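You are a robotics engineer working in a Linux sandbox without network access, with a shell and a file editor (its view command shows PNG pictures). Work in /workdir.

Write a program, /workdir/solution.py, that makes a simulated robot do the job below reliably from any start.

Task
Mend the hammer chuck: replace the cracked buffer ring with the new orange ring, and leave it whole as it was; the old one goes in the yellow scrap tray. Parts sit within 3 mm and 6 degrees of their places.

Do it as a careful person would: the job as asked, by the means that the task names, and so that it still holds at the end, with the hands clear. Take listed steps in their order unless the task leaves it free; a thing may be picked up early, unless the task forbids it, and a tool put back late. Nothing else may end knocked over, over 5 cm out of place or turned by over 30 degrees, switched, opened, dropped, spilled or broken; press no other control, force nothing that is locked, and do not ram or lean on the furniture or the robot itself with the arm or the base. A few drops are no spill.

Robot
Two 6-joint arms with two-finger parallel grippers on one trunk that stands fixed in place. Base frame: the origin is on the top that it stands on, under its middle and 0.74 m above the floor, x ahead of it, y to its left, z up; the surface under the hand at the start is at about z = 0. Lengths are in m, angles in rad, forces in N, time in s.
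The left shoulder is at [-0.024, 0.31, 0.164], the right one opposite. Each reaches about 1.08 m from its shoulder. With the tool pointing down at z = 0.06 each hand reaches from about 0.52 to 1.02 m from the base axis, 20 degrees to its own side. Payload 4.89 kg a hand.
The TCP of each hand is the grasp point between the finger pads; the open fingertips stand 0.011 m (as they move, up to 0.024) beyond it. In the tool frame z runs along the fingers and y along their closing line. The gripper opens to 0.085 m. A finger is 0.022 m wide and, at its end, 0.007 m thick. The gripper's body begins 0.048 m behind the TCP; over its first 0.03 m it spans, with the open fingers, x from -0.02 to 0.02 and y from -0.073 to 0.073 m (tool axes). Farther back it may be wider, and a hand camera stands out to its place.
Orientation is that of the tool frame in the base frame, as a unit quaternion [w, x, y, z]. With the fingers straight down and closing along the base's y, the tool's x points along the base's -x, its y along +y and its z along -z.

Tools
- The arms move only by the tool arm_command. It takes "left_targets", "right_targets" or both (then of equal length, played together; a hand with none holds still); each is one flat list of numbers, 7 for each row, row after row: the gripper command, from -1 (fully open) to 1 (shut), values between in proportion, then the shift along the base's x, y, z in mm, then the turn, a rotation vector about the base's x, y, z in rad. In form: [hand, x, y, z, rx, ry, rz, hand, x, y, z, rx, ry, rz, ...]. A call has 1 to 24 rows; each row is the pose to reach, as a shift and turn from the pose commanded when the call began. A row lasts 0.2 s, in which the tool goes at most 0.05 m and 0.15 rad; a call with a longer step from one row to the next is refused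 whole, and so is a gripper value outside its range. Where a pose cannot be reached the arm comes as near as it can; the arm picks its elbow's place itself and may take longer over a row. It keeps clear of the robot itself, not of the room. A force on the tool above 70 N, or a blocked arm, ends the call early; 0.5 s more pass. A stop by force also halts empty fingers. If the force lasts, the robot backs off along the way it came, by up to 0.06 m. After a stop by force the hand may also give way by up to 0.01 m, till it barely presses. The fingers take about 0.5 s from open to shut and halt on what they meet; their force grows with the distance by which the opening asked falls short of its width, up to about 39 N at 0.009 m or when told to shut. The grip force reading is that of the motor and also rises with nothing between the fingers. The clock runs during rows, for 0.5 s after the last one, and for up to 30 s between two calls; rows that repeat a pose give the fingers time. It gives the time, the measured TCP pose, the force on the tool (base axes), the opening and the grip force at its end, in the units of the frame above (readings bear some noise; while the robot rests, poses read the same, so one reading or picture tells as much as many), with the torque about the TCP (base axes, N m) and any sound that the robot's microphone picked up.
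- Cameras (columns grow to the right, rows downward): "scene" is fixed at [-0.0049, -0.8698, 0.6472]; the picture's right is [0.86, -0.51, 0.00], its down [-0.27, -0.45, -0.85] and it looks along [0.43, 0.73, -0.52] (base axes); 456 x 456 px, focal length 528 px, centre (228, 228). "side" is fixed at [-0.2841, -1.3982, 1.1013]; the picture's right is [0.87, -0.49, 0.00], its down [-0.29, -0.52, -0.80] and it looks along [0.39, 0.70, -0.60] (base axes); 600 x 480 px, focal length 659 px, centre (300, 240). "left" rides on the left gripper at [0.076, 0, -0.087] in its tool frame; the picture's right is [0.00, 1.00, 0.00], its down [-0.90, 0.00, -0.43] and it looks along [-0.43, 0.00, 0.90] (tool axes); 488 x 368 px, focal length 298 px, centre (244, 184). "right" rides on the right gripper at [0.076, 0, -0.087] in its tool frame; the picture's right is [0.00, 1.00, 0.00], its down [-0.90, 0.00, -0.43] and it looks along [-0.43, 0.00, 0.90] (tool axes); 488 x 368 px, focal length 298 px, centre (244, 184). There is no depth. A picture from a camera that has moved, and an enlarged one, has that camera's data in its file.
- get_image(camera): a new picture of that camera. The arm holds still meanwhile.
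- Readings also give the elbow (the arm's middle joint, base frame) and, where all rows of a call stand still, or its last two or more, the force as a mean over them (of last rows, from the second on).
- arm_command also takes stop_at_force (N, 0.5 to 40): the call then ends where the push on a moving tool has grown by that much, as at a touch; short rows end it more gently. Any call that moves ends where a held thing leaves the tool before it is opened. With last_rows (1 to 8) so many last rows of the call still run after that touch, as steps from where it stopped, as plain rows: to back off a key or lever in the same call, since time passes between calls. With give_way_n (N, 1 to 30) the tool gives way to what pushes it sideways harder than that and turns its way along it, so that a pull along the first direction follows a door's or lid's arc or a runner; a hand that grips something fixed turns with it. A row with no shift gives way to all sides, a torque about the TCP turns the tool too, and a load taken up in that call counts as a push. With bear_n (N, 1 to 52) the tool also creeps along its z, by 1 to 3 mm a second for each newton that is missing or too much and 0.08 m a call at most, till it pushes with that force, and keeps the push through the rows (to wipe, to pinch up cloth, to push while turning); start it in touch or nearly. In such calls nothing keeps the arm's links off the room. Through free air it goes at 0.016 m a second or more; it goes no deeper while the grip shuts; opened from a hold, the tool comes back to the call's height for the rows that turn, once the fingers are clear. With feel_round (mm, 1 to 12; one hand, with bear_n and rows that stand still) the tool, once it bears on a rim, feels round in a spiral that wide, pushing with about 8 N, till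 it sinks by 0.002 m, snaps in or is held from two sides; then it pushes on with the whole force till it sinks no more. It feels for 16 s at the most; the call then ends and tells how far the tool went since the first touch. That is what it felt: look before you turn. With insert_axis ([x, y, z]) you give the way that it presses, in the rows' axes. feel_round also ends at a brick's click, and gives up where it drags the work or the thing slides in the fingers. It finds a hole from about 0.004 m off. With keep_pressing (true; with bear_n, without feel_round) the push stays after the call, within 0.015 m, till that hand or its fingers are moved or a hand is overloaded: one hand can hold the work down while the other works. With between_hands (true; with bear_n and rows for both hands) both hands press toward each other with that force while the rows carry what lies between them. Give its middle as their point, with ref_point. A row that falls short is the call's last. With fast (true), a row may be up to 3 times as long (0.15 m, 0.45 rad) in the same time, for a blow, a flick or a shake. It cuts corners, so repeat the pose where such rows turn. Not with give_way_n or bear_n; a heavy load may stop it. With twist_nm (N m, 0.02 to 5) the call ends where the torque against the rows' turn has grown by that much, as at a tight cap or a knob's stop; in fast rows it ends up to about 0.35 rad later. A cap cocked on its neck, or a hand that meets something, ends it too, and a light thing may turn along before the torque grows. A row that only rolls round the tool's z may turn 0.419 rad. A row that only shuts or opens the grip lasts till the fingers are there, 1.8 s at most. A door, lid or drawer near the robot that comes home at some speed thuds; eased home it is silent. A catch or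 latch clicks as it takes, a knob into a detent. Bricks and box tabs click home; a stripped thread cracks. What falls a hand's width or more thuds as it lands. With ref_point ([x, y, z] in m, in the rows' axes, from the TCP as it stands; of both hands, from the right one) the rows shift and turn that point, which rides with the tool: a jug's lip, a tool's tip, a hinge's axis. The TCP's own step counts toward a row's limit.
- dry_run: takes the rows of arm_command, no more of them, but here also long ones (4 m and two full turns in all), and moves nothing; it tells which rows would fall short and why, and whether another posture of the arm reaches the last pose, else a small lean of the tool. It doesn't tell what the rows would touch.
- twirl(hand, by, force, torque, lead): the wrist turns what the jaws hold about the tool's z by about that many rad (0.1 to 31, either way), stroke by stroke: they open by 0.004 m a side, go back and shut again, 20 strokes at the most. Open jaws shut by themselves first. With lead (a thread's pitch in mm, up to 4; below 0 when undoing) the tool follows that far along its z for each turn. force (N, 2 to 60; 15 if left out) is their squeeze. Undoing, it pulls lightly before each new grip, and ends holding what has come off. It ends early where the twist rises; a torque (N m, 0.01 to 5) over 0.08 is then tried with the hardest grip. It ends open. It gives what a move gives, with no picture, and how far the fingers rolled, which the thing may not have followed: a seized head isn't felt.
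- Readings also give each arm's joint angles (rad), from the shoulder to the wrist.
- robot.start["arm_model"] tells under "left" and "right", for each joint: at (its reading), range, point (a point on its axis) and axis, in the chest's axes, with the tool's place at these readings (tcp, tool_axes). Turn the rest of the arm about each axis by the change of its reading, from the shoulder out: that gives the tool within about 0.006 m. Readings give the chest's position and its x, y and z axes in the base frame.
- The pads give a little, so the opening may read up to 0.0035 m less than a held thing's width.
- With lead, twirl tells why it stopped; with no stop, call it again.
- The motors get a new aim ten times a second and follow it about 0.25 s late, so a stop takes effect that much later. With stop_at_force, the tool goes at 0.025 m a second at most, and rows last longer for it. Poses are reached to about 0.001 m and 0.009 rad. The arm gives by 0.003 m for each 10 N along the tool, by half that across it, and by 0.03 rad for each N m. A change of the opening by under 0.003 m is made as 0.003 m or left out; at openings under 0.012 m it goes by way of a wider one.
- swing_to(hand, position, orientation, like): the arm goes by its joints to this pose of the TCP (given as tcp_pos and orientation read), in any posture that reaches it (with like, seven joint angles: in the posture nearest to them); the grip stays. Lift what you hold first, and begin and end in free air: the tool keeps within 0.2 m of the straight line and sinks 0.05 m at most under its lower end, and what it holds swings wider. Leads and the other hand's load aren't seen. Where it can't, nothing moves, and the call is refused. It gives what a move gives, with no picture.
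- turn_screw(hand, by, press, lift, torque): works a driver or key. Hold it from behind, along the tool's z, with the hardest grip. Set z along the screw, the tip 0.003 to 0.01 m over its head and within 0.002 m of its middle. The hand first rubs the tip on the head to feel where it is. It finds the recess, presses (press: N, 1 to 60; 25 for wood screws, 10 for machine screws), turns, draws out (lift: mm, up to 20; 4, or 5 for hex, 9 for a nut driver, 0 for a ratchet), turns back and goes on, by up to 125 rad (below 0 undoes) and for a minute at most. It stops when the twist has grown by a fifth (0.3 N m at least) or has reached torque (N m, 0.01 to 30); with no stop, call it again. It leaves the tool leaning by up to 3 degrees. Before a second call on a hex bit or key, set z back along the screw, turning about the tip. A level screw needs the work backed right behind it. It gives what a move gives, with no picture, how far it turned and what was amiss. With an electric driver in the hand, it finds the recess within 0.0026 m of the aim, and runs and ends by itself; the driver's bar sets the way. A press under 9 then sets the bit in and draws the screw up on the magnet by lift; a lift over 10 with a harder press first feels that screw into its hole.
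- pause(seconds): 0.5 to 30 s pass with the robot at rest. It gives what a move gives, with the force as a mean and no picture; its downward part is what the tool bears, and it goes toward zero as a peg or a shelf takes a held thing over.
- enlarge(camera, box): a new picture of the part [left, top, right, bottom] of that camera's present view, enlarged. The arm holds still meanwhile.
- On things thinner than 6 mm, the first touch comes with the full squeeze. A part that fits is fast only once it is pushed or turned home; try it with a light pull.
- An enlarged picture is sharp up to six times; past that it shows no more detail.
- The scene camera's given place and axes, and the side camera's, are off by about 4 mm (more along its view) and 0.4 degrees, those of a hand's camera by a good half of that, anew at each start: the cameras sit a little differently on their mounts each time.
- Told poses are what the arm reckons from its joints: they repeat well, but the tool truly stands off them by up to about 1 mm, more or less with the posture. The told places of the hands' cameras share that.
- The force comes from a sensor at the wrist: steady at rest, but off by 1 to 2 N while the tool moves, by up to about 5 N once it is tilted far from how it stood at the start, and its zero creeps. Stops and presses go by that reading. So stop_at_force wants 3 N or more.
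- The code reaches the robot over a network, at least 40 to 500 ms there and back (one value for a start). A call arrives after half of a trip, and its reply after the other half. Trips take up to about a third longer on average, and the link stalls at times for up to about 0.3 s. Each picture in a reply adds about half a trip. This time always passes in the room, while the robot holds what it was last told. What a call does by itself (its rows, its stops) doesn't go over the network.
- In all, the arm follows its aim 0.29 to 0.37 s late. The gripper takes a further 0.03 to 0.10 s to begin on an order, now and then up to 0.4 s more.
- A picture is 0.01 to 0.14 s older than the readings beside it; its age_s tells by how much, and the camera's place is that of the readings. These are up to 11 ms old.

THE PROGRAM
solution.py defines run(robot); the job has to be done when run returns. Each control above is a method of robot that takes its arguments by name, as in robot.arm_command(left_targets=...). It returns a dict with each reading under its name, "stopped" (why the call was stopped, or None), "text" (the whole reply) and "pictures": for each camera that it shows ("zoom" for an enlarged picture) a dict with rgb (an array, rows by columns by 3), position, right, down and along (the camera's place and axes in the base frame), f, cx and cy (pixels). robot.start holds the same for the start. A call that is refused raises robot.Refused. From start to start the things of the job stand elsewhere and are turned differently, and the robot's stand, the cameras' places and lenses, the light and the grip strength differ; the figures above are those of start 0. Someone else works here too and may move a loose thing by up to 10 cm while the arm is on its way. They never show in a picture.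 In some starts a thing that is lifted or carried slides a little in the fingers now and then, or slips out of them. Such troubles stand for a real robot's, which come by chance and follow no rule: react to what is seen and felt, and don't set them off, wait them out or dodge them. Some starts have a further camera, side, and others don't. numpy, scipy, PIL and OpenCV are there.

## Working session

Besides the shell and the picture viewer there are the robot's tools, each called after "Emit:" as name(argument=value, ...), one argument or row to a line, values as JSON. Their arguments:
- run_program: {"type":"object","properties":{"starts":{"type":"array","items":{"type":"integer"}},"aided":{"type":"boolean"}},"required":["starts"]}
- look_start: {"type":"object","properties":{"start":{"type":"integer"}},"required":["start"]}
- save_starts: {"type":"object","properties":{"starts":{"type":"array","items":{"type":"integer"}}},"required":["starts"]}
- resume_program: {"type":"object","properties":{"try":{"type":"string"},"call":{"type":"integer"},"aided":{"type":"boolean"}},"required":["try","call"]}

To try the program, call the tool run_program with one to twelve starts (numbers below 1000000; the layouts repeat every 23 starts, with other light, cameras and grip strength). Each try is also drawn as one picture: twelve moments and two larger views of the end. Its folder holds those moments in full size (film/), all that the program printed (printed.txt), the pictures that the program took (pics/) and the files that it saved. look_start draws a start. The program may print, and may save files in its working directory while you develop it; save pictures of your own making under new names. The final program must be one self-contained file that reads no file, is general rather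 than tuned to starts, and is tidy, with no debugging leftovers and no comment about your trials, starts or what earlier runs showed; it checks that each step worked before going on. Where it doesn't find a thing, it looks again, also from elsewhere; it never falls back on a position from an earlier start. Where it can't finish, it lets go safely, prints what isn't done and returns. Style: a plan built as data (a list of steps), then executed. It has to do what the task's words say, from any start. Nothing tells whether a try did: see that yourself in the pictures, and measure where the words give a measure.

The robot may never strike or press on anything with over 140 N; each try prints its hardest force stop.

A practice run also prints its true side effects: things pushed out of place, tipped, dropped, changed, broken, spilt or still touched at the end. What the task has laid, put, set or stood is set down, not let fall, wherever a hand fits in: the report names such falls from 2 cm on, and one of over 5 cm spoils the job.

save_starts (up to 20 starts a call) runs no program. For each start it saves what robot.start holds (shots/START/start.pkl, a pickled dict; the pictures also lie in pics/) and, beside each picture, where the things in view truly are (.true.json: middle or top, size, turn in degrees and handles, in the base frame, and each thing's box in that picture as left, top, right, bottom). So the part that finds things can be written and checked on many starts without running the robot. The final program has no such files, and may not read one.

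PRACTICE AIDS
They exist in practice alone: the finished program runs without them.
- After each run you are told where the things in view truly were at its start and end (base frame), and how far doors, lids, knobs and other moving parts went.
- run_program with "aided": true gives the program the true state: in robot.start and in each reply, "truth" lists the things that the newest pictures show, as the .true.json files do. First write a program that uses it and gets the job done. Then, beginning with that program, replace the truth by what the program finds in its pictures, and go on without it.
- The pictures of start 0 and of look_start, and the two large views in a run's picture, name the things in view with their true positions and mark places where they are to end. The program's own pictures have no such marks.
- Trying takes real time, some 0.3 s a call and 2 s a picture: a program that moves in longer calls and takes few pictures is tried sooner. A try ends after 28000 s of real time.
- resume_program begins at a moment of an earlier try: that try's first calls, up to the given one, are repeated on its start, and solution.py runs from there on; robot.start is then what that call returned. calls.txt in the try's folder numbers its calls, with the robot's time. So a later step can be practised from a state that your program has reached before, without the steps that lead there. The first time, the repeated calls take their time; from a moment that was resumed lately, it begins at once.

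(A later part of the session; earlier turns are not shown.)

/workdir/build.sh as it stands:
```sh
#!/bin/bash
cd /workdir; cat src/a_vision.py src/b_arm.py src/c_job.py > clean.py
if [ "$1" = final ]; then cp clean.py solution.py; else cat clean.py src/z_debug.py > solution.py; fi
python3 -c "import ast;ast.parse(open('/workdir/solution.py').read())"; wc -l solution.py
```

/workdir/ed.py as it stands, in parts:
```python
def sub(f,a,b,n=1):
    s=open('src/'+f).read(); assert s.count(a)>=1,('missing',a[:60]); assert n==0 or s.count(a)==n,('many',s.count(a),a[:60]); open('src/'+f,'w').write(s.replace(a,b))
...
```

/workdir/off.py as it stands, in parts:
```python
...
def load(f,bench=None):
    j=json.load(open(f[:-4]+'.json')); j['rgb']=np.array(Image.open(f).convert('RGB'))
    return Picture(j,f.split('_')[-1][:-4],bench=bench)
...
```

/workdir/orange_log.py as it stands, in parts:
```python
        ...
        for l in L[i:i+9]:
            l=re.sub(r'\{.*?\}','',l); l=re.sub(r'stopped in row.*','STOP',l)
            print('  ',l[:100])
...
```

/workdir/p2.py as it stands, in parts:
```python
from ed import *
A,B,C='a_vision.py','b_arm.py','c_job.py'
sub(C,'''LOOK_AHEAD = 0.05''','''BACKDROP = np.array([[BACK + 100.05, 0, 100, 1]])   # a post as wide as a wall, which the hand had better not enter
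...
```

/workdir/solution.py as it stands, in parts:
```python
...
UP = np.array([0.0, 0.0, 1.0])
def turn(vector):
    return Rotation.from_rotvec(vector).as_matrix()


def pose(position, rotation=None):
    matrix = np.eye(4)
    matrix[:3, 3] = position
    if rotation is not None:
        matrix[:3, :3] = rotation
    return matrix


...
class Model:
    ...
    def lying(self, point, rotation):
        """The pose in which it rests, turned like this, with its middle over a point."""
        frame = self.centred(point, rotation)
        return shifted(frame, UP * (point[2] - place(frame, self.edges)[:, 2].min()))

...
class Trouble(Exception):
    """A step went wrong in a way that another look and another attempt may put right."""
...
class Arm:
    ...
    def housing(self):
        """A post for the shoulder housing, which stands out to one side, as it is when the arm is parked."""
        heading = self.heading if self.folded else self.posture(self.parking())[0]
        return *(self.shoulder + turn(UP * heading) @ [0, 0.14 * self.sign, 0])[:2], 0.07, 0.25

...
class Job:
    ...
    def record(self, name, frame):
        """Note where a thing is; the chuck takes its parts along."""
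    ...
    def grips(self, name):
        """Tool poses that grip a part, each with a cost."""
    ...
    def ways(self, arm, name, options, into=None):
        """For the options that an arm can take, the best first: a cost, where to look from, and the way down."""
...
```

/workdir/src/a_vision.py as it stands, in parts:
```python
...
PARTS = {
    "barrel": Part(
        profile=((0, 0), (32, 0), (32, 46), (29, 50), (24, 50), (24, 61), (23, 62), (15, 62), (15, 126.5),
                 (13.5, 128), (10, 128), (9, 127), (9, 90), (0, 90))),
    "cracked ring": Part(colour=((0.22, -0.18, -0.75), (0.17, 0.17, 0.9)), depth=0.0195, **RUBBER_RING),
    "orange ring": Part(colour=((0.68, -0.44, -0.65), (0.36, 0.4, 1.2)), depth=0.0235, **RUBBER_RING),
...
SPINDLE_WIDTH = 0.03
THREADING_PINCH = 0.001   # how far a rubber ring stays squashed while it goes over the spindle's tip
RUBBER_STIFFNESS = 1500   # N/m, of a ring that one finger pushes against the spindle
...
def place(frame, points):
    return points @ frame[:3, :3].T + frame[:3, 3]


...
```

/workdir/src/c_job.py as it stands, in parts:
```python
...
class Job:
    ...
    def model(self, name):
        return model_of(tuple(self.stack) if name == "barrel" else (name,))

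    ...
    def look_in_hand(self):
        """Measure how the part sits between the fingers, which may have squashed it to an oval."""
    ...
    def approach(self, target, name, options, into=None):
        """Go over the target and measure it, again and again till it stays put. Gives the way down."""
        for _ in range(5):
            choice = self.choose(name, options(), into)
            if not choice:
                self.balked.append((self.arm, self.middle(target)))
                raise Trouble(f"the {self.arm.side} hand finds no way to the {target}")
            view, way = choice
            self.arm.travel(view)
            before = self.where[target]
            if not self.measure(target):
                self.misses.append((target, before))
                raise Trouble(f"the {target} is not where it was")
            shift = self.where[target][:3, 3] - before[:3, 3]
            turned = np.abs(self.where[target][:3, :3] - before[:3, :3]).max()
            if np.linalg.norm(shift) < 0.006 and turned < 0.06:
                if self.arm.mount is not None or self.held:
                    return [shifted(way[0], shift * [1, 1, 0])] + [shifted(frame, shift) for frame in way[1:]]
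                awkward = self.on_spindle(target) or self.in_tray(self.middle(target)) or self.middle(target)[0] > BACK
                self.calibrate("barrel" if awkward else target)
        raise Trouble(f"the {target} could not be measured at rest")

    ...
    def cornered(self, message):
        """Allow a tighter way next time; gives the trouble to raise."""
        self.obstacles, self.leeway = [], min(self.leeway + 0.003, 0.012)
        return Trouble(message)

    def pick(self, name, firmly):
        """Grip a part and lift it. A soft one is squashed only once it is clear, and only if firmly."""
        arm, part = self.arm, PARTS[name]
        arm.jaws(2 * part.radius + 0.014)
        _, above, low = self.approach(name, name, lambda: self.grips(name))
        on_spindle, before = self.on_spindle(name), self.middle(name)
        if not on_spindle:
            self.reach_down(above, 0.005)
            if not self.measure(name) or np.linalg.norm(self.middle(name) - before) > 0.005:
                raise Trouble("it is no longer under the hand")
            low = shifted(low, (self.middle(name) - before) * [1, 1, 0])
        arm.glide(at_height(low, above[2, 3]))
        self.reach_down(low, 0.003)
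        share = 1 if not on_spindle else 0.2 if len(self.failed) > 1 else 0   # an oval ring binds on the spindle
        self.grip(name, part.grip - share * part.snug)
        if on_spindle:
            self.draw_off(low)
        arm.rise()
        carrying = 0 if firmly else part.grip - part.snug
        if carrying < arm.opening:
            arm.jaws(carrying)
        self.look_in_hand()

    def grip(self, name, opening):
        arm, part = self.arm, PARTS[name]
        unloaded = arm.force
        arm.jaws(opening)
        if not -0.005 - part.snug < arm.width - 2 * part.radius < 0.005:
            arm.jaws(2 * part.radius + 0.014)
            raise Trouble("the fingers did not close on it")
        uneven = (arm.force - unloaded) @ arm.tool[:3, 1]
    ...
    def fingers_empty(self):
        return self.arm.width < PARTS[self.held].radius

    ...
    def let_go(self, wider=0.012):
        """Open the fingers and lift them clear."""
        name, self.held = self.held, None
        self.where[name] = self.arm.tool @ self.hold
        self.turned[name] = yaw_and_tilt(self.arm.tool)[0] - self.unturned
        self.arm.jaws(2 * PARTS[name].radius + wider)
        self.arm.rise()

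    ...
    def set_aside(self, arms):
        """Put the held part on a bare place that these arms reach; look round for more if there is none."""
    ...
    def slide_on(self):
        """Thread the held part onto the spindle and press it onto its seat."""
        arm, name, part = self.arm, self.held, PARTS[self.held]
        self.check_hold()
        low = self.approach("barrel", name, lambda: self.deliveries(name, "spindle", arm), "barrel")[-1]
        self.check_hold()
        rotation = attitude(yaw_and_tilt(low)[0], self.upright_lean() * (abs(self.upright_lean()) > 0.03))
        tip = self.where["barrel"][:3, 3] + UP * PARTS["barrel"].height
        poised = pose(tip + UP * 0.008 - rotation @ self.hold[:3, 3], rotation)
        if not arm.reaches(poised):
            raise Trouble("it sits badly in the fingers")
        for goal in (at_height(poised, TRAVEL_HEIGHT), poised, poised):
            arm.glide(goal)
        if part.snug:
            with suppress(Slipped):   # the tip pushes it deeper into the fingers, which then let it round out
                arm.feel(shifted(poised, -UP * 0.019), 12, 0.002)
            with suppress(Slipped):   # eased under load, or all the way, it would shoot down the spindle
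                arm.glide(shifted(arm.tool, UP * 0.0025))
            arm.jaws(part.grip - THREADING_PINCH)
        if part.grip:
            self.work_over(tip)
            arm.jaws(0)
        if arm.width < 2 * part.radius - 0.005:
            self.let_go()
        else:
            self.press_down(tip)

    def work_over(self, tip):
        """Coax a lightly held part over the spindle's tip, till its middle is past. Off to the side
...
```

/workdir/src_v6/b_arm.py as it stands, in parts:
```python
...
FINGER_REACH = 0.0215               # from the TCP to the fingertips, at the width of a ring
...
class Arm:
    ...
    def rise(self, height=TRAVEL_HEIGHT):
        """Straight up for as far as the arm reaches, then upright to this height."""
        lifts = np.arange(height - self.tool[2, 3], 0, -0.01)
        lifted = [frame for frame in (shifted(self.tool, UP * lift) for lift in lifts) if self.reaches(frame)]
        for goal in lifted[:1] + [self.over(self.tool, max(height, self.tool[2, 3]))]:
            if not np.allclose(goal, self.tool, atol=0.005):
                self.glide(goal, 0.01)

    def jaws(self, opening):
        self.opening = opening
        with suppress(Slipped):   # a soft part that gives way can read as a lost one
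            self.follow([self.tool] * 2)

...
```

```bash
cd /workdir && python3 - <<'E'
from ed import *
sub('a_vision.py','THREADING_PINCH = 0.001   #','THREADING_PINCH = 0.0006  #')
sub('c_job.py','''        """Grip a part and lift it. A soft one is squashed only once it is clear, and only if firmly."""
''','''        """Grip a part and lift it. A soft one stays round till it is clear of the spindle."""
''')
sub('c_job.py','''        arm.rise()
        carrying = 0 if firmly else part.grip - part.snug
        if carrying < arm.opening:
            arm.jaws(carrying)
        self.look_in_hand()
''','''        arm.rise()
        self.tighten(firmly)

    def tighten(self, firmly):
        """Close the fingers for carrying, and see how the part sits. A soft one is squashed only if
        firmly, and only with its middle between them: from their very tips it would shoot away."""
        arm, part = self.arm, PARTS[self.held]
        arm.jaws(min(arm.opening, part.grip - part.snug))
        self.look_in_hand()
        if firmly and arm.opening and place(self.hold, self.model(self.held).middle)[2] < FINGER_REACH:
            arm.jaws(0)
            self.look_in_hand()
''')
sub('c_job.py','''            arm.jaws(0)
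            if self.fingers_empty():
                return self.let_go()
            with suppress(Trouble):
                self.look_in_hand()
            self.set_aside([arm])
''','''            try:
                self.tighten(firmly=True)
            except Trouble:
                arm.jaws(0)
                if self.fingers_empty():
                    return self.let_go()
            self.set_aside([arm])
''')
E
./lg.sh 070_start103 140 | grep -n -A22 "#352 " | sed -E 's/^[0-9]+[-:]//' | cut -c1-130; sed -n '/^class Arm/,/def arc/p' src/b_arm.py; sed -n '/^def clearance/,/^def /p' src/b_arm.py
```

```text
   #352 t550 r (298.6 -197.0 190.1) w0.0 gf18.8  stopped in row 3 (right hand): the held thing left the tool; the commanded pose i
look_in_hand [] TROUBLE the fingers are empty
pick ['orange ring'] TROUBLE the fingers are empty
   #353 t552 r (298.6 -197.0 190.0) w0.0 gf19.4   
   #354 t554 r (298.7 -197.0 190.0) w60.0 gf0.0   
spot_on_spindle ['orange ring'] False (298.7 -197.3 172.6) az1.00 ERR(181.7 120.7 148.6) tilt93 1 0.1s
   #358 t556 r (299.3 -196.0 190.0) w60.0 gf0.0   
spot_on_spindle ['orange ring'] False (298.6 -197.4 172.6) az1.00 ERR(181.6 120.6 148.6) tilt92 1 0.2s
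   #364 t567 r (417.3 -484.3 400.4) w60.0 gf0.1   
   #365 t572 r (32.9 -837.0 399.6) w60.0 gf0.0   
   #366 t576 r (-299.6 -690.8 399.7) w60.0 gf0.2   
   dry left hand would fall short: row 16 (row 16: the arm would meet the other arm; short by 0.028 m and 0.035 rad; no clear post
   #368 t578 l (420.0 244.4 360.0) w85.3 gf0.1   
   #370 t583 r (217.1 -748.9 373.6) w60.0 gf0.1   
   #371 t589 r (321.2 -336.0 343.6) w60.0 gf0.0   
   #372 t592 r (179.0 -223.5 330.0) w60.0 gf0.1   
spot ['orange ring'] True (116.5 -320.7 23.9) az0.00 ERR(0.5 -1.7 -0.1) tilt90 1 0.2s
search ['orange ring'] None (116.5 -320.7 23.9) az0.00 ERR(0.5 -1.7 -0.1) tilt90 1 3.9s
   #375 t594 r (179.0 -223.6 330.0) w63.2 gf0.2   
   dry right hand would fall short: row 13, 14 (row 13: the arm would meet the robot's body; short by 0.004 m and 0.017 rad; no cl
   dry right hand would fall short: row 13, 14 (row 13: the arm would meet the robot's body; short by 0.004 m and 0.017 rad; no cl
choose ['orange ring'] None 0.1s
pick ['orange ring'] TROUBLE the right hand finds no way to the orange ring
class Arm:
    WRIST, OFFSET, LINK = 0.242, 0.134, 0.1   # wrist behind the TCP, beside the arm's plane, last link
    SPAN = (0.17, 0.803)                      # from the shoulder to the end of the forearm
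    PARKS = {"left": (-0.11, 0.4, 0.36), "right": (-2.8, 0.45, 0.4)}   # heading, radius, height

    def __init__(self, robot, side):
        self.robot, self.side, self.reading = robot, side, robot.start
        self.sign = 1 if side == "right" else -1
        self.shoulder = np.add(robot.start["chest position"], robot.start["arm_model"][side]["point"][0])
        self.opening = WIDE_OPEN
        self.heard_snap = False
        self.mount = None            # how the hand camera truly sits, once that is measured
        self.headings = (-2.9, 2.9)
        self.folded = abs(wrap(self.posture(self.tool)[0] - self.heading)) > 0.5   # reaches over its back

    @property
    def tool(self):
        w, x, y, z = self.reading[f"{self.side}_orientation"]
        return pose(self.reading[f"{self.side}_tcp_pos"], Rotation.from_quat([x, y, z, w]).as_matrix())

    @property
    def heading(self):
        return self.sign * self.reading[f"{self.side}_joint angles"][0]

    @property
    def width(self):
        return self.reading[f"{self.side}_grip_width"]

    @property
    def force(self):
        return np.array(self.reading[f"{self.side}_force"])

    def housing(self):
        """A post for the shoulder housing, which stands out to one side, as it is when the arm is parked."""
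        heading = self.heading if self.folded else self.posture(self.parking())[0]
        return *(self.shoulder + turn(UP * heading) @ [0, 0.14 * self.sign, 0])[:2], 0.07, 0.25

    def mind(self, chuck):
        """Keep the shoulder housing from sweeping over a chuck that stands close by."""
        x, y, _ = chuck - self.shoulder
        barred = np.arctan2(y, x) - self.sign * np.pi / 2
        if np.hypot(x, y) > 0.24:
            self.headings = (-2.9, 2.9)
        elif self.heading > barred:
            self.headings = (min(barred + 0.9, self.heading), 2.9)
        else:
            self.headings = (-2.9, max(barred - 0.9, self.heading))

    def posture(self, frame):
        """Heading of the arm's plane, end of the forearm from the shoulder, and the wrist's radius."""
        wrist = frame[:3, 3] - self.WRIST * frame[:3, 2] - self.shoulder
        radius = np.hypot(*wrist[:2])
        heading = np.arctan2(wrist[1], wrist[0]) - self.sign * np.arcsin(self.OFFSET / max(radius, self.OFFSET))
        across = np.array([-np.sin(heading), np.cos(heading), 0])
        end = wrist - self.sign * self.OFFSET * across - self.LINK * unit(np.cross(frame[:3, 2], across))
        return heading, end, radius

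    def reaches(self, frame):
        heading, end, radius = self.posture(frame)
        return (not self.folded and radius > 0.21 and end[2] > 0 and self.SPAN[0] < np.linalg.norm(end) < self.SPAN[1]
                and self.headings[0] <= heading <= self.headings[1]
                and abs(wrap(yaw_and_tilt(frame)[0] - heading)) < 2.8)

    def over(self, frame, height=TRAVEL_HEIGHT):
        """The upright pose at a height over this one, or as near to it as the arm reaches."""
        out = (frame[:3, 3] - self.shoulder) * [1, 1, 0]
        farthest = np.hypot(self.OFFSET, self.LINK + np.sqrt(
            (self.SPAN[1] - 0.002) ** 2 - (height + self.WRIST - self.shoulder[2]) ** 2))
        position = self.shoulder + unit(out) * np.clip(np.linalg.norm(out), 0.23, farthest)
        return pose([*position[:2], height], attitude(yaw_and_tilt(frame)[0]))

    def arc(self, start, goal, step):
def clearance(tools, opening, posts):
    """The least gap between the hand, at any of these poses, and posts (x, y, radius, top)."""
    half = opening / 2
    balls = np.array([(0, 0, -0.085, 0.04), (0, 0, -0.14, 0.045), (0, 0, -0.242, 0.06)] + [
        (x, side * y, z, radius) for side in (-1, 1) for x, y, z, radius in (
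            (0, half + 0.001, 0.011, 0.01), (0, half + 0.008, -0.022, 0.016), (0, 0.05, -0.063, 0.024),
            (0.076, 0.012, -0.1, 0.028))])
    centres = np.vstack([place(tool, balls[:, :3]) for tool in tools])[:, None]
    beside = np.linalg.norm(centres[..., :2] - posts[:, :2], axis=-1) - posts[:, 2]
    over = centres[..., 2] - posts[:, 3]
    gaps = np.hypot(np.maximum(beside, 0), np.maximum(over, 0)) + np.minimum(np.maximum(beside, over), 0)
    return (gaps - np.tile(balls[:, 3], len(tools))[:, None]).min(initial=1.0)


class Arm:
    WRIST, OFFSET, LINK = 0.242, 0.134, 0.1   # wrist behind the TCP, beside the arm's plane, last link
    SPAN = (0.17, 0.803)                      # from the shoulder to the end of the forearm
    PARKS = {"left": (-0.11, 0.4, 0.36), "right": (-2.8, 0.45, 0.4)}   # heading, radius, height

    def __init__(self, robot, side):
        self.robot, self.side, self.reading = robot, side, robot.start
        self.sign = 1 if side == "right" else -1
        self.shoulder = np.add(robot.start["chest position"], robot.start["arm_model"][side]["point"][0])
        self.opening = WIDE_OPEN
        self.heard_snap = False
        self.mount = None            # how the hand camera truly sits, once that is measured
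        self.headings = (-2.9, 2.9)
        self.folded = abs(wrap(self.posture(self.tool)[0] - self.heading)) > 0.5   # reaches over its back

    @property
    def tool(self):
        w, x, y, z = self.reading[f"{self.side}_orientation"]
        return pose(self.reading[f"{self.side}_tcp_pos"], Rotation.from_quat([x, y, z, w]).as_matrix())

    @property
    def heading(self):
        return self.sign * self.reading[f"{self.side}_joint angles"][0]

    @property
    def width(self):
        return self.reading[f"{self.side}_grip_width"]

    @property
    def force(self):
        return np.array(self.reading[f"{self.side}_force"])

    def housing(self):
        """A post for the shoulder housing, which stands out to one side, as it is when the arm is parked."""
        heading = self.heading if self.folded else self.posture(self.parking())[0]
        return *(self.shoulder + turn(UP * heading) @ [0, 0.14 * self.sign, 0])[:2], 0.07, 0.25

    def mind(self, chuck):
        """Keep the shoulder housing from sweeping over a chuck that stands close by."""
        x, y, _ = chuck - self.shoulder
        barred = np.arctan2(y, x) - self.sign * np.pi / 2
        if np.hypot(x, y) > 0.24:
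            self.headings = (-2.9, 2.9)
        elif self.heading > barred:
            self.headings = (min(barred + 0.9, self.heading), 2.9)
        else:
            self.headings = (-2.9, max(barred - 0.9, self.heading))

    def posture(self, frame):
        """Heading of the arm's plane, end of the forearm from the shoulder, and the wrist's radius."""
        wrist = frame[:3, 3] - self.WRIST * frame[:3, 2] - self.shoulder
        radius = np.hypot(*wrist[:2])
        heading = np.arctan2(wrist[1], wrist[0]) - self.sign * np.arcsin(self.OFFSET / max(radius, self.OFFSET))
        across = np.array([-np.sin(heading), np.cos(heading), 0])
        end = wrist - self.sign * self.OFFSET * across - self.LINK * unit(np.cross(frame[:3, 2], across))
        return heading, end, radius

    def reaches(self, frame):
        heading, end, radius = self.posture(frame)
        return (not self.folded and radius > 0.21 and end[2] > 0 and self.SPAN[0] < np.linalg.norm(end) < self.SPAN[1]
                and self.headings[0] <= heading <= self.headings[1]
                and abs(wrap(yaw_and_tilt(frame)[0] - heading)) < 2.8)

    def over(self, frame, height=TRAVEL_HEIGHT):
        """The upright pose at a height over this one, or as near to it as the arm reaches."""
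        out = (frame[:3, 3] - self.shoulder) * [1, 1, 0]
        farthest = np.hypot(self.OFFSET, self.LINK + np.sqrt(
            (self.SPAN[1] - 0.002) ** 2 - (height + self.WRIST - self.shoulder[2]) ** 2))
        position = self.shoulder + unit(out) * np.clip(np.linalg.norm(out), 0.23, farthest)
        return pose([*position[:2], height], attitude(yaw_and_tilt(frame)[0]))

    def arc(self, start, goal, step):
        """Poses from start to goal, round the shoulder and without winding the wrist up."""
        def polar(frame):
            x, y, _ = frame[:3, 3] - self.shoulder
            heading, (yaw, tilt) = self.posture(frame)[0], yaw_and_tilt(frame)
            return np.array([np.arctan2(y, x), np.hypot(x, y), frame[2, 3], heading + wrap(yaw - heading), *tilt])

        first, last = polar(start), polar(goal)
        change = last - first
        length = np.linalg.norm(change[:3] * [max(first[1], last[1]), 1, 1])
        count = int(max(length / step, (abs(change[3]) + np.linalg.norm(change[4:])) / 0.12)) + 1
        return [pose([*(self.shoulder[:2] + radius * np.array([np.cos(bearing), np.sin(bearing)])), z],
                     attitude(yaw, tilt=tilt))
                for bearing, radius, z, yaw, *tilt in np.linspace(first, last, count + 1)[1:]]

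    def route(self, goal):
        """Up, across at a safe height, and down to the goal."""
        height = max(goal[2, 3], TRAVEL_HEIGHT)
        corners = [self.tool, self.over(self.tool, max(self.tool[2, 3], height)), self.over(goal, height), goal]
        return [frame for ends in zip(corners, corners[1:]) for frame in self.arc(*ends, 0.03)]

    def rows(self, frames):
        start, hand = self.tool, np.clip(1 - 2 * self.opening / WIDE_OPEN, -1, 1)
        values, twist = [], np.zeros(3)
        for frame in frames:
            short = Rotation.from_matrix(frame[:3, :3] @ start[:3, :3].T).as_rotvec()
            twist = min(short, short - 2 * np.pi * unit(short), key=lambda way: np.linalg.norm(way - twist))
            values += [hand, *(1000 * (frame[:3, 3] - start[:3, 3])), *twist]
        return {f"{self.side}_targets": [float(value) for value in values]}

    def can_go(self, goal, then=()):
        """Whether the robot itself finds the way to a goal, and the poses after it, within reach."""
        route = self.route(goal)
        frames = route[::-(len(route) // 16 + 1)][::-1] + list(then)
        try:
            return "fall short" not in self.robot.dry_run(**self.rows(frames))["text"]
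        except self.robot.Refused:
            return False

    def follow(self, frames, **options):
        """Move through the poses; tells whether a touch ended the move."""
        for first in range(0, len(frames), 22):
            leg = frames[first:first + 22]
            try:
                self.reading = self.robot.arm_command(**self.rows(leg + leg[-1:]), **options)
            except self.robot.Refused as refusal:
                raise Trouble(f"the move was refused: {refusal}") from refusal
            self.heard_snap |= any(line.startswith("heard") and "snap" in line
                                   for line in self.reading["text"].splitlines())
            reason = self.reading["stopped"]
            if reason and "left the tool" in reason:
                raise Slipped("it slipped out of the fingers")
            if reason and ("feel_round" in options or "stop_at_force" in options and "force" in reason):
                return True
            if reason:
                raise Trouble(reason)
        return False

    def glide(self, goal, step=0.015):
        self.follow(self.arc(self.tool, goal, step))

    def feel(self, goal, force, step=0.004):
        """Move slowly; tells whether a touch of this force came before the goal."""
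        step = max(step, np.linalg.norm(goal[:3, 3] - self.tool[:3, 3]) / 20)
        return self.follow(self.arc(self.tool, goal, step), stop_at_force=force)

    def travel(self, goal):
        """Take the route to a goal. At the back of the bench the hand feels its way, and turns back from a touch."""
        route = self.route(goal)
        far = [index for index, frame in enumerate(route) if frame[0, 3] > BACK] or [len(route)]
        self.follow(route[:far[0]])
        entry = self.tool
        if self.follow(route[far[0]:far[-1] + 1], stop_at_force=10):
            self.glide(entry)
            raise Bumped("the hand met something on its way")
        self.follow(route[far[-1] + 1:])
        if np.linalg.norm(self.tool[:3, 3] - goal[:3, 3]) > 0.01:
            raise Trouble(f"the {self.side} arm fell short")

    def rise(self, height=TRAVEL_HEIGHT):
        """Straight up for as far as the arm reaches, then upright to this height."""
        lifts = np.arange(height - self.tool[2, 3], 0, -0.01)
        lifted = [frame for frame in (shifted(self.tool, UP * lift) for lift in lifts) if self.reaches(frame)]
        for goal in lifted[:1] + [self.over(self.tool, max(height, self.tool[2, 3]))]:
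            if not np.allclose(goal, self.tool, atol=0.005):
                self.glide(goal, 0.01)

    def jaws(self, opening):
        self.opening = opening
        with suppress(Slipped):   # a soft part that gives way can read as a lost one
            self.follow([self.tool] * 2)

    def parking(self):
        """The pose in which the arm is out of the other's way: turned aside, or else stretched up and back."""
        heading, radius, height = self.PARKS[self.side]
        if not self.headings[0] <= heading <= self.headings[1]:
            heading, radius, height = np.mean(self.headings), 0.23, 0.7
        bearing = heading + self.sign * np.arcsin(self.OFFSET / radius)
        return at_height(pose(self.shoulder + turn(UP * bearing) @ [radius, 0, 0], attitude(bearing)), height)

    def park(self):
        if not self.folded:
            self.travel(self.parking())
```

```bash
cd /workdir && ./build.sh final && cp solution.py cand_v5.py && cp final_v4.py solution.py && ls shots | tr '\n' ' ' | cut -c1-300 && cat > t_ways.py <<'E'
import pickle,types,numpy as np,glob
from cand_v5 import *
r=types.SimpleNamespace(start=pickle.load(open('shots/11/start.pkl','rb')))
job=Job(r); job.stack=['barrel']; job.record('barrel',pose([.299,-.196,0]))
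for n,p in(('stop ring',[.4,-.114,0]),('grip sleeve',[.18,-.134,0]),('dust cap',[.285,-.07,0])): job.record(n,pose(p))
for yaw in np.radians([15,60,105,150]):
    job.record('orange ring',job.model('orange ring').lying(np.array([.116,-.32,0]),turn(UP*yaw)@turn([np.pi/2,0,0])))
    print(round(np.degrees(yaw)),[[len(job.ways(a,'orange ring',job.grips('orange ring'))) for a in job.arms] for job.leeway in (0,0.006,0.012)])
print([a.shoulder for a in job.arms],[a.housing() for a in job.arms])
E
python3 t_ways.py
```

```text
1465 solution.py
0 1 10 1001 1002 1003 1004 1005 1006 1007 1008 1009 1010 1011 1012 1013 1014 1015 1016 1017 1018 1019 1020 1021 1022 1023 1024 1025 1026 1027 1028 1029 1030 1031 1032 1033 1034 1035 1036 1037 1038 1039 1040 1041 1042 1043 1044 1045 1046 1047 1048 1049 1050 1051 1052 1053 1054 1055 1056 1057 1058 105
15 [[2, 0], [2, 0], [2, 2]]
60 [[0, 0], [0, 0], [0, 0]]
105 [[2, 0], [2, 0], [2, 1]]
150 [[4, 4], [4, 4], [4, 4]]
[array([ 0.0601, -0.4201,  0.1638]), array([0.0601, 0.4199, 0.1638])] [(np.float64(0.10699834102182679), np.float64(-0.5520111276936122), 0.07, 0.25), (np.float64(0.044731037882795525), np.float64(0.2807461462860624), 0.07, 0.25)]
```

```bash
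cd /workdir && python3 - <<'E'
from ed import *
sub('c_job.py','''raise Trouble(f"the {self.arm.side} hand finds no way to the {target}")''','''raise self.cornered(f"the {self.arm.side} hand finds no way to the {target}")''')
E
./build.sh final && cp solution.py cand_v5.py && diff final_v4.py cand_v5.py; awk 'length>120' cand_v5.py | wc -l; python3 -m pyflakes cand_v5.py 2>/dev/null; ./build.sh
```

```text
1465 solution.py
58c58
<     seat=0.062, grip=0.0468, snug=0.0044, push=8, two_faced=True)
---
>     seat=0.062, grip=0.0468, snug=0.0054, push=8, two_faced=True)
81a82
> THREADING_PINCH = 0.0006  # how far a rubber ring stays squashed while it goes over the spindle's tip
1113c1114
<                 raise Trouble(f"the {self.arm.side} hand finds no way to the {target}")
---
>                 raise self.cornered(f"the {self.arm.side} hand finds no way to the {target}")
1170c1171
<         """Grip a part and lift it. A soft one is squashed only once it is clear, and only if firmly."""
---
>         """Grip a part and lift it. A soft one stays round till it is clear of the spindle."""
1187,1189c1188,1194
<         carrying = 0 if firmly else part.grip - part.snug
<         if carrying < arm.opening:
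<             arm.jaws(carrying)
---
>         self.tighten(firmly)
> 
>     def tighten(self, firmly):
>         """Close the fingers for carrying, and see how the part sits. A soft one is squashed only if
>         firmly, and only with its middle between them: from their very tips it would shoot away."""
>         arm, part = self.arm, PARTS[self.held]
>         arm.jaws(min(arm.opening, part.grip - part.snug))
1190a1196,1198
>         if firmly and arm.opening and place(self.hold, self.model(self.held).middle)[2] < FINGER_REACH:
>             arm.jaws(0)
>             self.look_in_hand()
1308c1316,1318
<             arm.jaws(part.grip)
---
>             with suppress(Slipped):   # eased under load, or all the way, it would shoot down the spindle
>                 arm.glide(shifted(arm.tool, UP * 0.0025))
>             arm.jaws(part.grip - THREADING_PINCH)
1388,1392c1398,1403
<             arm.jaws(0)
<             if self.fingers_empty():
<                 return self.let_go()
<             with suppress(Trouble):
<                 self.look_in_hand()
---
>             try:
>                 self.tighten(firmly=True)
>             except Trouble:
>                 arm.jaws(0)
>                 if self.fingers_empty():
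>                     return self.let_go()
0
1520 solution.py
```

Emit:
run_program(
  starts=[87,95,99,101,104,105],
  aided=true,
)

```text
start 87: the program ran to its end; ended at 473 s after 299 calls; force stops 0; side effects: none; picture: runs/072_start87/film.png
truly, at the start (base frame, m): hammer nose barrel middle [0.332, -0.213, 0.064], turned -110.0 degrees; orange ring middle [0.243, -0.375, 0.007], turned -72.0 degrees; grey grip sleeve middle [0.332, -0.213, 0.083], turned -110.0 degrees; black dust cap middle [0.332, -0.213, 0.12], turned -110.0 degrees; scrap tray top [0.383, -0.361, 0.004], turned 25.0 degrees; short bronze ring gear middle [0.416, -0.6, 0.007], turned -90.0 degrees; gearbox end cover middle [0.503, -0.6, 0.008], turned -90.0 degrees; tall black ring gear middle [0.326, -0.6, 0.01], turned -90.0 degrees; gearbox housing middle [0.336, -0.72, 0.038], turned -90.0 degrees; large ball bearing middle [0.426, -0.73, 0.005], turned -90.0 degrees; hammer chuck leaflet middle [0.603, -0.202, 0.133], turned -97.0 degrees; mixer gearbox leaflet middle [0.648, -0.845, 0.133], turned -90.0 degrees; yellow scrap tray middle [0.383, -0.361, 0.015], turned 25.0 degrees; upper drill shell middle [0.392, 0.118, 0.012], turned -90.0 degrees
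truly, at the end (base frame, m): hammer nose barrel middle [0.332, -0.214, 0.064], turned -110.0 degrees; orange ring middle [0.332, -0.214, 0.069], turned -68.0 degrees; grey grip sleeve middle [0.332, -0.213, 0.083], turned -112.0 degrees; black dust cap middle [0.332, -0.214, 0.12], turned -109.0 degrees; cracked buffer ring middle [0.385, -0.36, 0.011], turned 139.0 degrees; scrap tray top [0.383, -0.361, 0.004], turned 25.0 degrees; yellow scrap tray middle [0.383, -0.361, 0.015], turned 25.0 degrees; hammer chuck leaflet middle [0.603, -0.202, 0.133], turned -97.0 degrees
The chuck is mended and the cracked ring lies in the scrap tray.
calls 299 clock 472.7 cpu 42

start 95: the program ran to its end; ended at 949 s after 633 calls; force stops 0; side effects: none; picture: runs/072_start95/film.png
truly, at the start (base frame, m): hammer nose barrel middle [0.381, -0.355, 0.064], turned -127.0 degrees; orange ring middle [0.36, -0.529, 0.007], turned -161.0 degrees; grey grip sleeve middle [0.381, -0.355, 0.083], turned -127.0 degrees; black dust cap middle [0.381, -0.355, 0.12], turned -127.0 degrees; scrap tray top [0.169, -0.598, 0.004], turned -174.0 degrees; upper drill shell middle [0.392, -0.082, 0.012], turned -90.0 degrees; drill battery middle [0.259, -0.035, 0.024], turned -90.0 degrees; grey terminal block middle [0.491, 0.015, 0.015], turned -90.0 degrees; hammer chuck leaflet middle [0.628, -0.346, 0.133], turned -90.0 degrees; lower drill shell middle [0.337, 0.116, 0.018], turned -90.0 degrees; green control board middle [0.491, 0.075, 0.016], turned -90.0 degrees; yellow scrap tray middle [0.169, -0.598, 0.015], turned -174.0 degrees; blue capacitor middle [0.491, 0.13, 0.015], turned -90.0 degrees; short bronze ring gear middle [0.416, -0.8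, 0.007], turned -90.0 degrees; tall black ring gear middle [0.326, -0.8, 0.01], turned -90.0 degrees; cordless drill leaflet middle [0.637, 0.145, 0.133], turned -90.0 degrees
truly, at the end (base frame, m): hammer nose barrel middle [0.38, -0.355, 0.064], turned -127.0 degrees; orange ring middle [0.36, -0.529, 0.007], turned -161.0 degrees; bronze stop ring middle [0.455, -0.461, 0.005], turned -128.0 degrees; grey grip sleeve middle [0.449, -0.241, 0.025], turned -157.0 degrees; black dust cap middle [0.325, -0.241, 0.012], turned 173.0 degrees; cracked buffer ring middle [0.371, -0.346, 0.124], turned -128.0 degrees; scrap tray top [0.169, -0.598, 0.004], turned -174.0 degrees; drill battery middle [0.259, -0.035, 0.024], turned -90.0 degrees; lower drill shell middle [0.337, 0.116, 0.018], turned -90.0 degrees; upper drill shell middle [0.392, -0.082, 0.012], turned -90.0 degrees
cracked ring: it is not seen between the fingers
cracked ring: the barrel is nowhere to be seen
cracked ring: the barrel is nowhere to be seen
cracked ring: the barrel is nowhere to be seen
cracked ring: the barrel is nowhere to be seen
Stopped: the cracked ring could not be brought to the tray. Not done: cracked ring to the tray, orange ring to the spindle, stop ring to the spindle, grip sleeve to the spindle, dust cap to the spindle
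calls 633 clock 948.8 cpu 314

start 99: the program ran to its end; ended at 516 s after 348 calls; force stops 0; side effects: none; picture: runs/072_start99/film.png
truly, at the start (base frame, m): hammer nose barrel middle [0.222, -0.178, 0.064], turned -95.0 degrees; orange ring middle [0.336, -0.209, 0.007], turned 109.0 degrees; grey grip sleeve middle [0.222, -0.178, 0.083], turned -95.0 degrees; black dust cap middle [0.222, -0.178, 0.12], turned -95.0 degrees; scrap tray top [0.277, -0.381, 0.004], turned 156.0 degrees; mixer gearbox leaflet middle [0.548, -0.845, 0.133], turned -90.0 degrees; hammer chuck leaflet middle [0.545, -0.22, 0.133], turned -91.0 degrees; gearbox end cover middle [0.403, -0.6, 0.008], turned -90.0 degrees; short bronze ring gear middle [0.316, -0.6, 0.007], turned -90.0 degrees; large ball bearing middle [0.326, -0.73, 0.005], turned -90.0 degrees; gearbox housing middle [0.236, -0.72, 0.038], turned -90.0 degrees; upper drill shell middle [0.292, 0.118, 0.012], turned -90.0 degrees
truly, at the end (base frame, m): hammer nose barrel middle [0.223, -0.178, 0.064], turned -96.0 degrees; orange ring middle [0.223, -0.178, 0.069], turned 111.0 degrees; grey grip sleeve middle [0.223, -0.178, 0.083], turned -115.0 degrees; black dust cap middle [0.223, -0.178, 0.12], turned -97.0 degrees; cracked buffer ring middle [0.277, -0.382, 0.011], turned -46.0 degrees; scrap tray top [0.277, -0.381, 0.004], turned 156.0 degrees; yellow scrap tray middle [0.277, -0.381, 0.015], turned 156.0 degrees; hammer chuck leaflet middle [0.545, -0.22, 0.133], turned -91.0 degrees; upper drill shell middle [0.292, 0.118, 0.012], turned -90.0 degrees
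grip sleeve: it slipped out of the fingers
dust cap: it slipped out of the fingers
The chuck is mended and the cracked ring lies in the scrap tray.
calls 348 clock 516.5 cpu 97

start 101: the program ran to its end; ended at 440 s after 308 calls; force stops 0; side effects: none; picture: runs/072_start101/film.png
truly, at the start (base frame, m): hammer nose barrel middle [0.402, -0.203, 0.064], turned -131.0 degrees; orange ring middle [0.278, -0.335, 0.007], turned -141.0 degrees; grey grip sleeve middle [0.402, -0.203, 0.083], turned -131.0 degrees; black dust cap middle [0.402, -0.203, 0.12], turned -131.0 degrees; scrap tray top [0.471, -0.37, 0.004], turned -90.0 degrees; short bronze ring gear middle [0.416, -0.6, 0.007], turned -90.0 degrees; gearbox end cover middle [0.503, -0.6, 0.008], turned -90.0 degrees; tall black ring gear middle [0.326, -0.6, 0.01], turned -90.0 degrees; large ball bearing middle [0.426, -0.73, 0.005], turned -90.0 degrees; gearbox housing middle [0.336, -0.72, 0.038], turned -90.0 degrees; hammer chuck leaflet middle [0.644, -0.255, 0.133], turned -90.0 degrees; upper drill shell middle [0.392, 0.118, 0.012], turned -90.0 degrees; mixer gearbox leaflet middle [0.648, -0.845, 0.133], turned -90.0 degrees; yellow scrap tray middle [0.471, -0.37, 0.015], turned -90.0 degrees; grey terminal block middle [0.491, 0.215, 0.015], turned -90.0 degrees; output carrier middle [0.496, -0.962, 0.034], turned -90.0 degrees
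truly, at the end (base frame, m): hammer nose barrel middle [0.402, -0.203, 0.064], turned -131.0 degrees; orange ring middle [0.402, -0.203, 0.069], turned -142.0 degrees; grey grip sleeve middle [0.403, -0.203, 0.083], turned -132.0 degrees; black dust cap middle [0.402, -0.203, 0.12], turned -129.0 degrees; cracked buffer ring middle [0.473, -0.369, 0.011], turned -159.0 degrees; scrap tray top [0.471, -0.37, 0.004], turned -90.0 degrees; hammer chuck leaflet middle [0.644, -0.255, 0.133], turned -90.0 degrees; yellow scrap tray middle [0.471, -0.37, 0.015], turned -90.0 degrees; upper drill shell middle [0.392, 0.118, 0.012], turned -90.0 degrees
The chuck is mended and the cracked ring lies in the scrap tray.
calls 308 clock 440.2 cpu 42

start 104: the program ran to its end; ended at 683 s after 409 calls; force stops 0; side effects: none; picture: runs/072_start104/film.png
truly, at the start (base frame, m): hammer nose barrel middle [0.361, -0.224, 0.064], turned -101.0 degrees; orange ring middle [0.186, -0.331, 0.007], turned 62.0 degrees; grey grip sleeve middle [0.361, -0.224, 0.083], turned -101.0 degrees; black dust cap middle [0.361, -0.224, 0.12], turned -101.0 degrees; scrap tray top [0.471, -0.37, 0.004], turned -90.0 degrees; hammer chuck leaflet middle [0.634, -0.233, 0.133], turned -90.0 degrees; short bronze ring gear middle [0.416, -0.6, 0.007], turned -90.0 degrees; gearbox end cover middle [0.503, -0.6, 0.008], turned -90.0 degrees; tall black ring gear middle [0.326, -0.6, 0.01], turned -90.0 degrees; upper drill shell middle [0.392, 0.118, 0.012], turned -90.0 degrees; yellow scrap tray middle [0.471, -0.37, 0.015], turned -90.0 degrees; large ball bearing middle [0.426, -0.73, 0.005], turned -90.0 degrees; gearbox housing middle [0.336, -0.72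, 0.038], turned -90.0 degrees; grey terminal block middle [0.491, 0.215, 0.015], turned -90.0 degrees; mixer gearbox leaflet middle [0.648, -0.845, 0.133], turned -90.0 degrees; green control board middle [0.491, 0.275, 0.016], turned -90.0 degrees
truly, at the end (base frame, m): hammer nose barrel middle [0.361, -0.224, 0.064], turned -101.0 degrees; orange ring middle [0.361, -0.224, 0.069], turned 65.0 degrees; grey grip sleeve middle [0.361, -0.224, 0.083], turned -141.0 degrees; black dust cap middle [0.361, -0.224, 0.12], turned -85.0 degrees; cracked buffer ring middle [0.471, -0.37, 0.011], turned -174.0 degrees; scrap tray top [0.471, -0.37, 0.004], turned -90.0 degrees; hammer chuck leaflet middle [0.634, -0.233, 0.133], turned -90.0 degrees; yellow scrap tray middle [0.471, -0.37, 0.015], turned -90.0 degrees
grip sleeve: it slipped out of the fingers
grip sleeve: it slipped out of the fingers
grip sleeve: it sits badly in the fingers
The chuck is mended and the cracked ring lies in the scrap tray.
calls 409 clock 682.9 cpu 112

start 105: the program ran to its end; ended at 508 s after 347 calls; force stops 0; side effects: none; picture: runs/072_start105/film.png
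truly, at the start (base frame, m): hammer nose barrel middle [0.377, -0.146, 0.064], turned -107.0 degrees; orange ring middle [0.199, -0.407, 0.007], turned -154.0 degrees; grey grip sleeve middle [0.377, -0.146, 0.083], turned -107.0 degrees; black dust cap middle [0.377, -0.146, 0.12], turned -107.0 degrees; scrap tray top [0.375, -0.33, 0.004], turned 31.0 degrees; tall black ring gear middle [0.326, -0.6, 0.01], turned -90.0 degrees; short bronze ring gear middle [0.416, -0.6, 0.007], turned -90.0 degrees; upper drill shell middle [0.392, 0.118, 0.012], turned -90.0 degrees; gearbox housing middle [0.336, -0.72, 0.038], turned -90.0 degrees; gearbox end cover middle [0.503, -0.6, 0.008], turned -90.0 degrees; hammer chuck leaflet middle [0.598, -0.246, 0.133], turned -85.0 degrees; large ball bearing middle [0.426, -0.73, 0.005], turned -90.0 degrees; yellow scrap tray middle [0.375, -0.33, 0.015], turned 31.0 degrees; drill battery middle [0.259, 0.165, 0.024], turned -90.0 degrees
truly, at the end (base frame, m): hammer nose barrel middle [0.377, -0.146, 0.064], turned -107.0 degrees; orange ring middle [0.377, -0.146, 0.069], turned -158.0 degrees; grey grip sleeve middle [0.378, -0.146, 0.083], turned -108.0 degrees; black dust cap middle [0.377, -0.146, 0.12], turned -108.0 degrees; cracked buffer ring middle [0.377, -0.33, 0.011], turned 132.0 degrees; scrap tray top [0.375, -0.33, 0.004], turned 31.0 degrees; hammer chuck leaflet middle [0.598, -0.246, 0.133], turned -85.0 degrees; yellow scrap tray middle [0.375, -0.33, 0.015], turned 31.0 degrees; upper drill shell middle [0.392, 0.118, 0.012], turned -90.0 degrees
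orange ring: it sits badly in the fingers
The chuck is mended and the cracked ring lies in the scrap tray.
calls 347 clock 508.3 cpu 47
```

```bash
cd /workdir && cp final_v4.py solution.py && for d in runs/072_*; do echo $d; grep -E "^look_in_hand.*cracked" $d/log.txt | head -3 | sed -E 's/ERR.*//' ; done
```

```text
runs/072_start101
look_in_hand [] cracked ring hold (0.5 -1.3 24.5) lean 3.7 w41.3 
look_in_hand [] cracked ring hold (0.5 -1.3 26.3) lean 3.8 w28.2 
runs/072_start104
look_in_hand [] cracked ring hold (0.7 0.2 23.2) lean -2.6 w42.3 
look_in_hand [] cracked ring hold (0.8 0.1 25.3) lean -2.8 w28.1 
runs/072_start105
look_in_hand [] cracked ring hold (0.6 -0.7 27.5) lean 2.3 w42.4 
look_in_hand [] cracked ring hold (0.7 -0.7 29.5) lean 1.7 w29.6 
runs/072_start87
look_in_hand [] cracked ring hold (0.6 -1.3 24.7) lean -3.3 w40.9 
look_in_hand [] cracked ring hold (0.7 -1.3 26.3) lean -3.4 w29.3 
runs/072_start95
runs/072_start99
look_in_hand [] cracked ring hold (0.7 -1.0 33.4) lean 0.7 w41.3 
```

```bash
cd /workdir && grep -n "pick \['cracked" runs/072_start95/log.txt | head -2; awk '/bring \[.stop ring/{f=1} f' runs/072_start95/log.txt | grep -v "enlarge\|get_image\|take_over" | sed -E 's/F \[[^]]*\] //; s/stopped in row.*/STOP/' | cut -c1-135 | head -60; python3 - <<'E'
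import glob
from PIL import Image, ImageDraw
fs=sorted(glob.glob('/workdir/runs/072_start95/pics/*.png'))
print([f.split('/')[-1] for f in fs if 135<int(f.split('/')[-1][:3])<185][:40])
E
```

```text
236:pick ['cracked ring'] TROUBLE it is not seen between the fingers
bring ['stop ring', 'bench'] (None, 'right') 1.6s
   #127 t196 r (456.0 -460.9 189.7) w62.0 gf0.1   
choose ['cracked ring'] (380.3 -354.7 81.5) yaw 0.52 tilt (0.0 -0.0 0.0) 0.1s
   #129 t199 r (380.0 -354.8 189.6) w62.0 gf0.0   
fit [] (380.7 -354.6 -0.5) shape 0.79 col 1.00 az1.000 0.1s
fit [] (380.7 -354.6 61.4) shape 0.78 col 0.93 az1.000 0.0s
spot_on_spindle ['cracked ring'] True (380.6 -354.7 69.0) az1.00 ERR(0.6 0.3 0.0) tilt0 2 0.2s
   #132 t200 r (380.3 -355.0 190.6) w62.0 gf0.0   
   #133 t206 r (380.9 -354.3 81.5) w62.0 gf0.0 {'stop_at_force': 7}  
   #134 t208 r (381.0 -354.5 81.5) w47.5 gf1.6   
   #135 t213 r (380.6 -354.4 189.7) w47.3 gf0.5 {'stop_at_force': 8}  
   #136 t214 r (380.6 -354.4 189.5) w41.5 gf0.0  STOP
fit [] (380.0 -353.5 166.2) shape 0.15 col 0.14 az0.993 0.1s
fit [] (379.0 -354.5 167.5) shape 0.06 col 0.39 az-0.029 0.1s
fit [] (383.9 -352.7 131.5) shape 0.14 col 0.38 az0.306 0.1s
fit [] (381.8 -353.6 132.7) shape 0.23 col 0.42 az0.524 0.1s
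fit [] (386.8 -351.0 164.7) shape 0.10 col 0.20 az0.527 0.1s
fit [] (373.0 -353.1 134.7) shape 0.24 col 0.49 az0.742 0.1s
fit [] (371.9 -353.3 138.1) shape 0.20 col 0.61 az0.858 0.1s
fit [] (378.1 -347.7 113.3) shape 0.30 col 0.73 az0.974 0.1s
fit [] (374.6 -357.2 135.7) shape 0.16 col 0.42 az1.000 0.1s
fit [] (371.0 -359.5 143.0) shape 0.18 col 0.37 az0.997 0.1s
fit [] (370.9 -359.5 143.2) shape 0.18 col 0.37 az0.997 0.1s
fit [] (366.2 -359.7 143.9) shape 0.24 col 0.46 az0.981 0.1s
fit [] (368.2 -363.3 152.5) shape 0.07 col 0.34 az0.843 0.1s
fit [] (368.4 -359.2 151.5) shape 0.05 col 0.33 az0.656 0.1s
fit [] (376.9 -354.7 137.4) shape -0.08 col 0.47 az0.460 0.1s
fit [] (376.0 -356.8 157.9) shape 0.15 col 0.35 az0.514 0.1s
fit [] (372.3 -357.5 168.0) shape 0.15 col 0.26 az0.393 0.1s
fit [] (366.9 -361.5 167.1) shape 0.06 col 0.39 az0.028 0.1s
fit [] (380.2 -353.3 166.0) shape 0.14 col 0.14 az0.994 0.1s
look_in_hand [] TROUBLE it is not seen between the fingers
pick ['cracked ring'] TROUBLE it is not seen between the fingers
   #140 t218 r (380.6 -354.4 189.5) w41.5 gf0.0   
fit [] (379.6 -353.8 166.7) shape 0.14 col 0.14 az0.992 0.1s
fit [] (378.8 -354.5 168.3) shape 0.08 col 0.40 az-0.005 0.1s
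fit [] (384.0 -352.6 131.5) shape 0.17 col 0.40 az0.285 0.1s
fit [] (375.3 -355.7 148.0) shape 0.24 col 0.38 az0.428 0.1s
fit [] (368.0 -359.8 152.5) shape 0.25 col 0.39 az0.634 0.1s
fit [] (382.5 -345.0 117.2) shape 0.33 col 0.66 az0.671 0.1s
fit [] (370.9 -352.4 140.2) shape 0.19 col 0.55 az0.823 0.1s
fit [] (377.8 -349.5 122.1) shape 0.28 col 0.55 az0.949 0.1s
fit [] (376.9 -350.1 123.7) shape 0.28 col 0.59 az0.940 0.1s
fit [] (371.9 -358.9 141.2) shape 0.18 col 0.39 az0.998 0.1s
fit [] (368.6 -360.5 148.2) shape 0.18 col 0.39 az0.992 0.1s
fit [] (371.0 -354.0 126.7) shape 0.24 col 0.61 az0.960 0.1s
fit [] (369.1 -363.3 151.5) shape 0.07 col 0.37 az0.861 0.1s
fit [] (368.7 -358.9 151.0) shape 0.06 col 0.33 az0.659 0.1s
fit [] (379.8 -351.6 130.8) shape -0.12 col 0.50 az0.420 0.1s
fit [] (387.8 -354.2 144.1) shape 0.18 col 0.26 az0.365 0.1s
fit [] (375.1 -358.0 159.7) shape 0.07 col 0.30 az0.178 0.1s
fit [] (366.3 -361.5 169.4) shape 0.08 col 0.39 az-0.015 0.1s
fit [] (380.6 -353.1 165.5) shape 0.13 col 0.14 az0.994 0.1s
look_in_hand [] TROUBLE it is not seen between the fingers
   #144 t222 r (380.6 -354.4 189.4) w0.0 gf20.0   
   #145 t224 r (380.6 -354.4 189.4) w60.7 gf0.1   
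fit [] (380.3 -354.7 -0.0) shape 0.52 col 1.00 az1.000 0.0s
spot_on_spindle ['cracked ring'] False (380.2 -354.6 176.9) az1.00 ERR(9.2 -8.6 52.9) tilt62 1 0.1s
fit [] (380.2 -354.8 0.1) shape 0.51 col 1.00 az1.000 0.0s
spot ['barrel'] True (380.3 -354.7 64.0) az1.00 ERR(0.3 0.3 0.0) tilt0 1 0.1s
['137_right.png', '138_zoom.png', '142_right.png', '151_right.png', '152_zoom.png', '156_right.png', '157_zoom.png', '164_right.png', '165_zoom.png', '166_zoom.png', '169_right.png', '170_zoom.png', '171_zoom.png', '174_right.png', '175_zoom.png', '176_right.png', '177_zoom.png', '180_right.png', '181_zoom.png', '182_zoom.png', '183_zoom.png']
```

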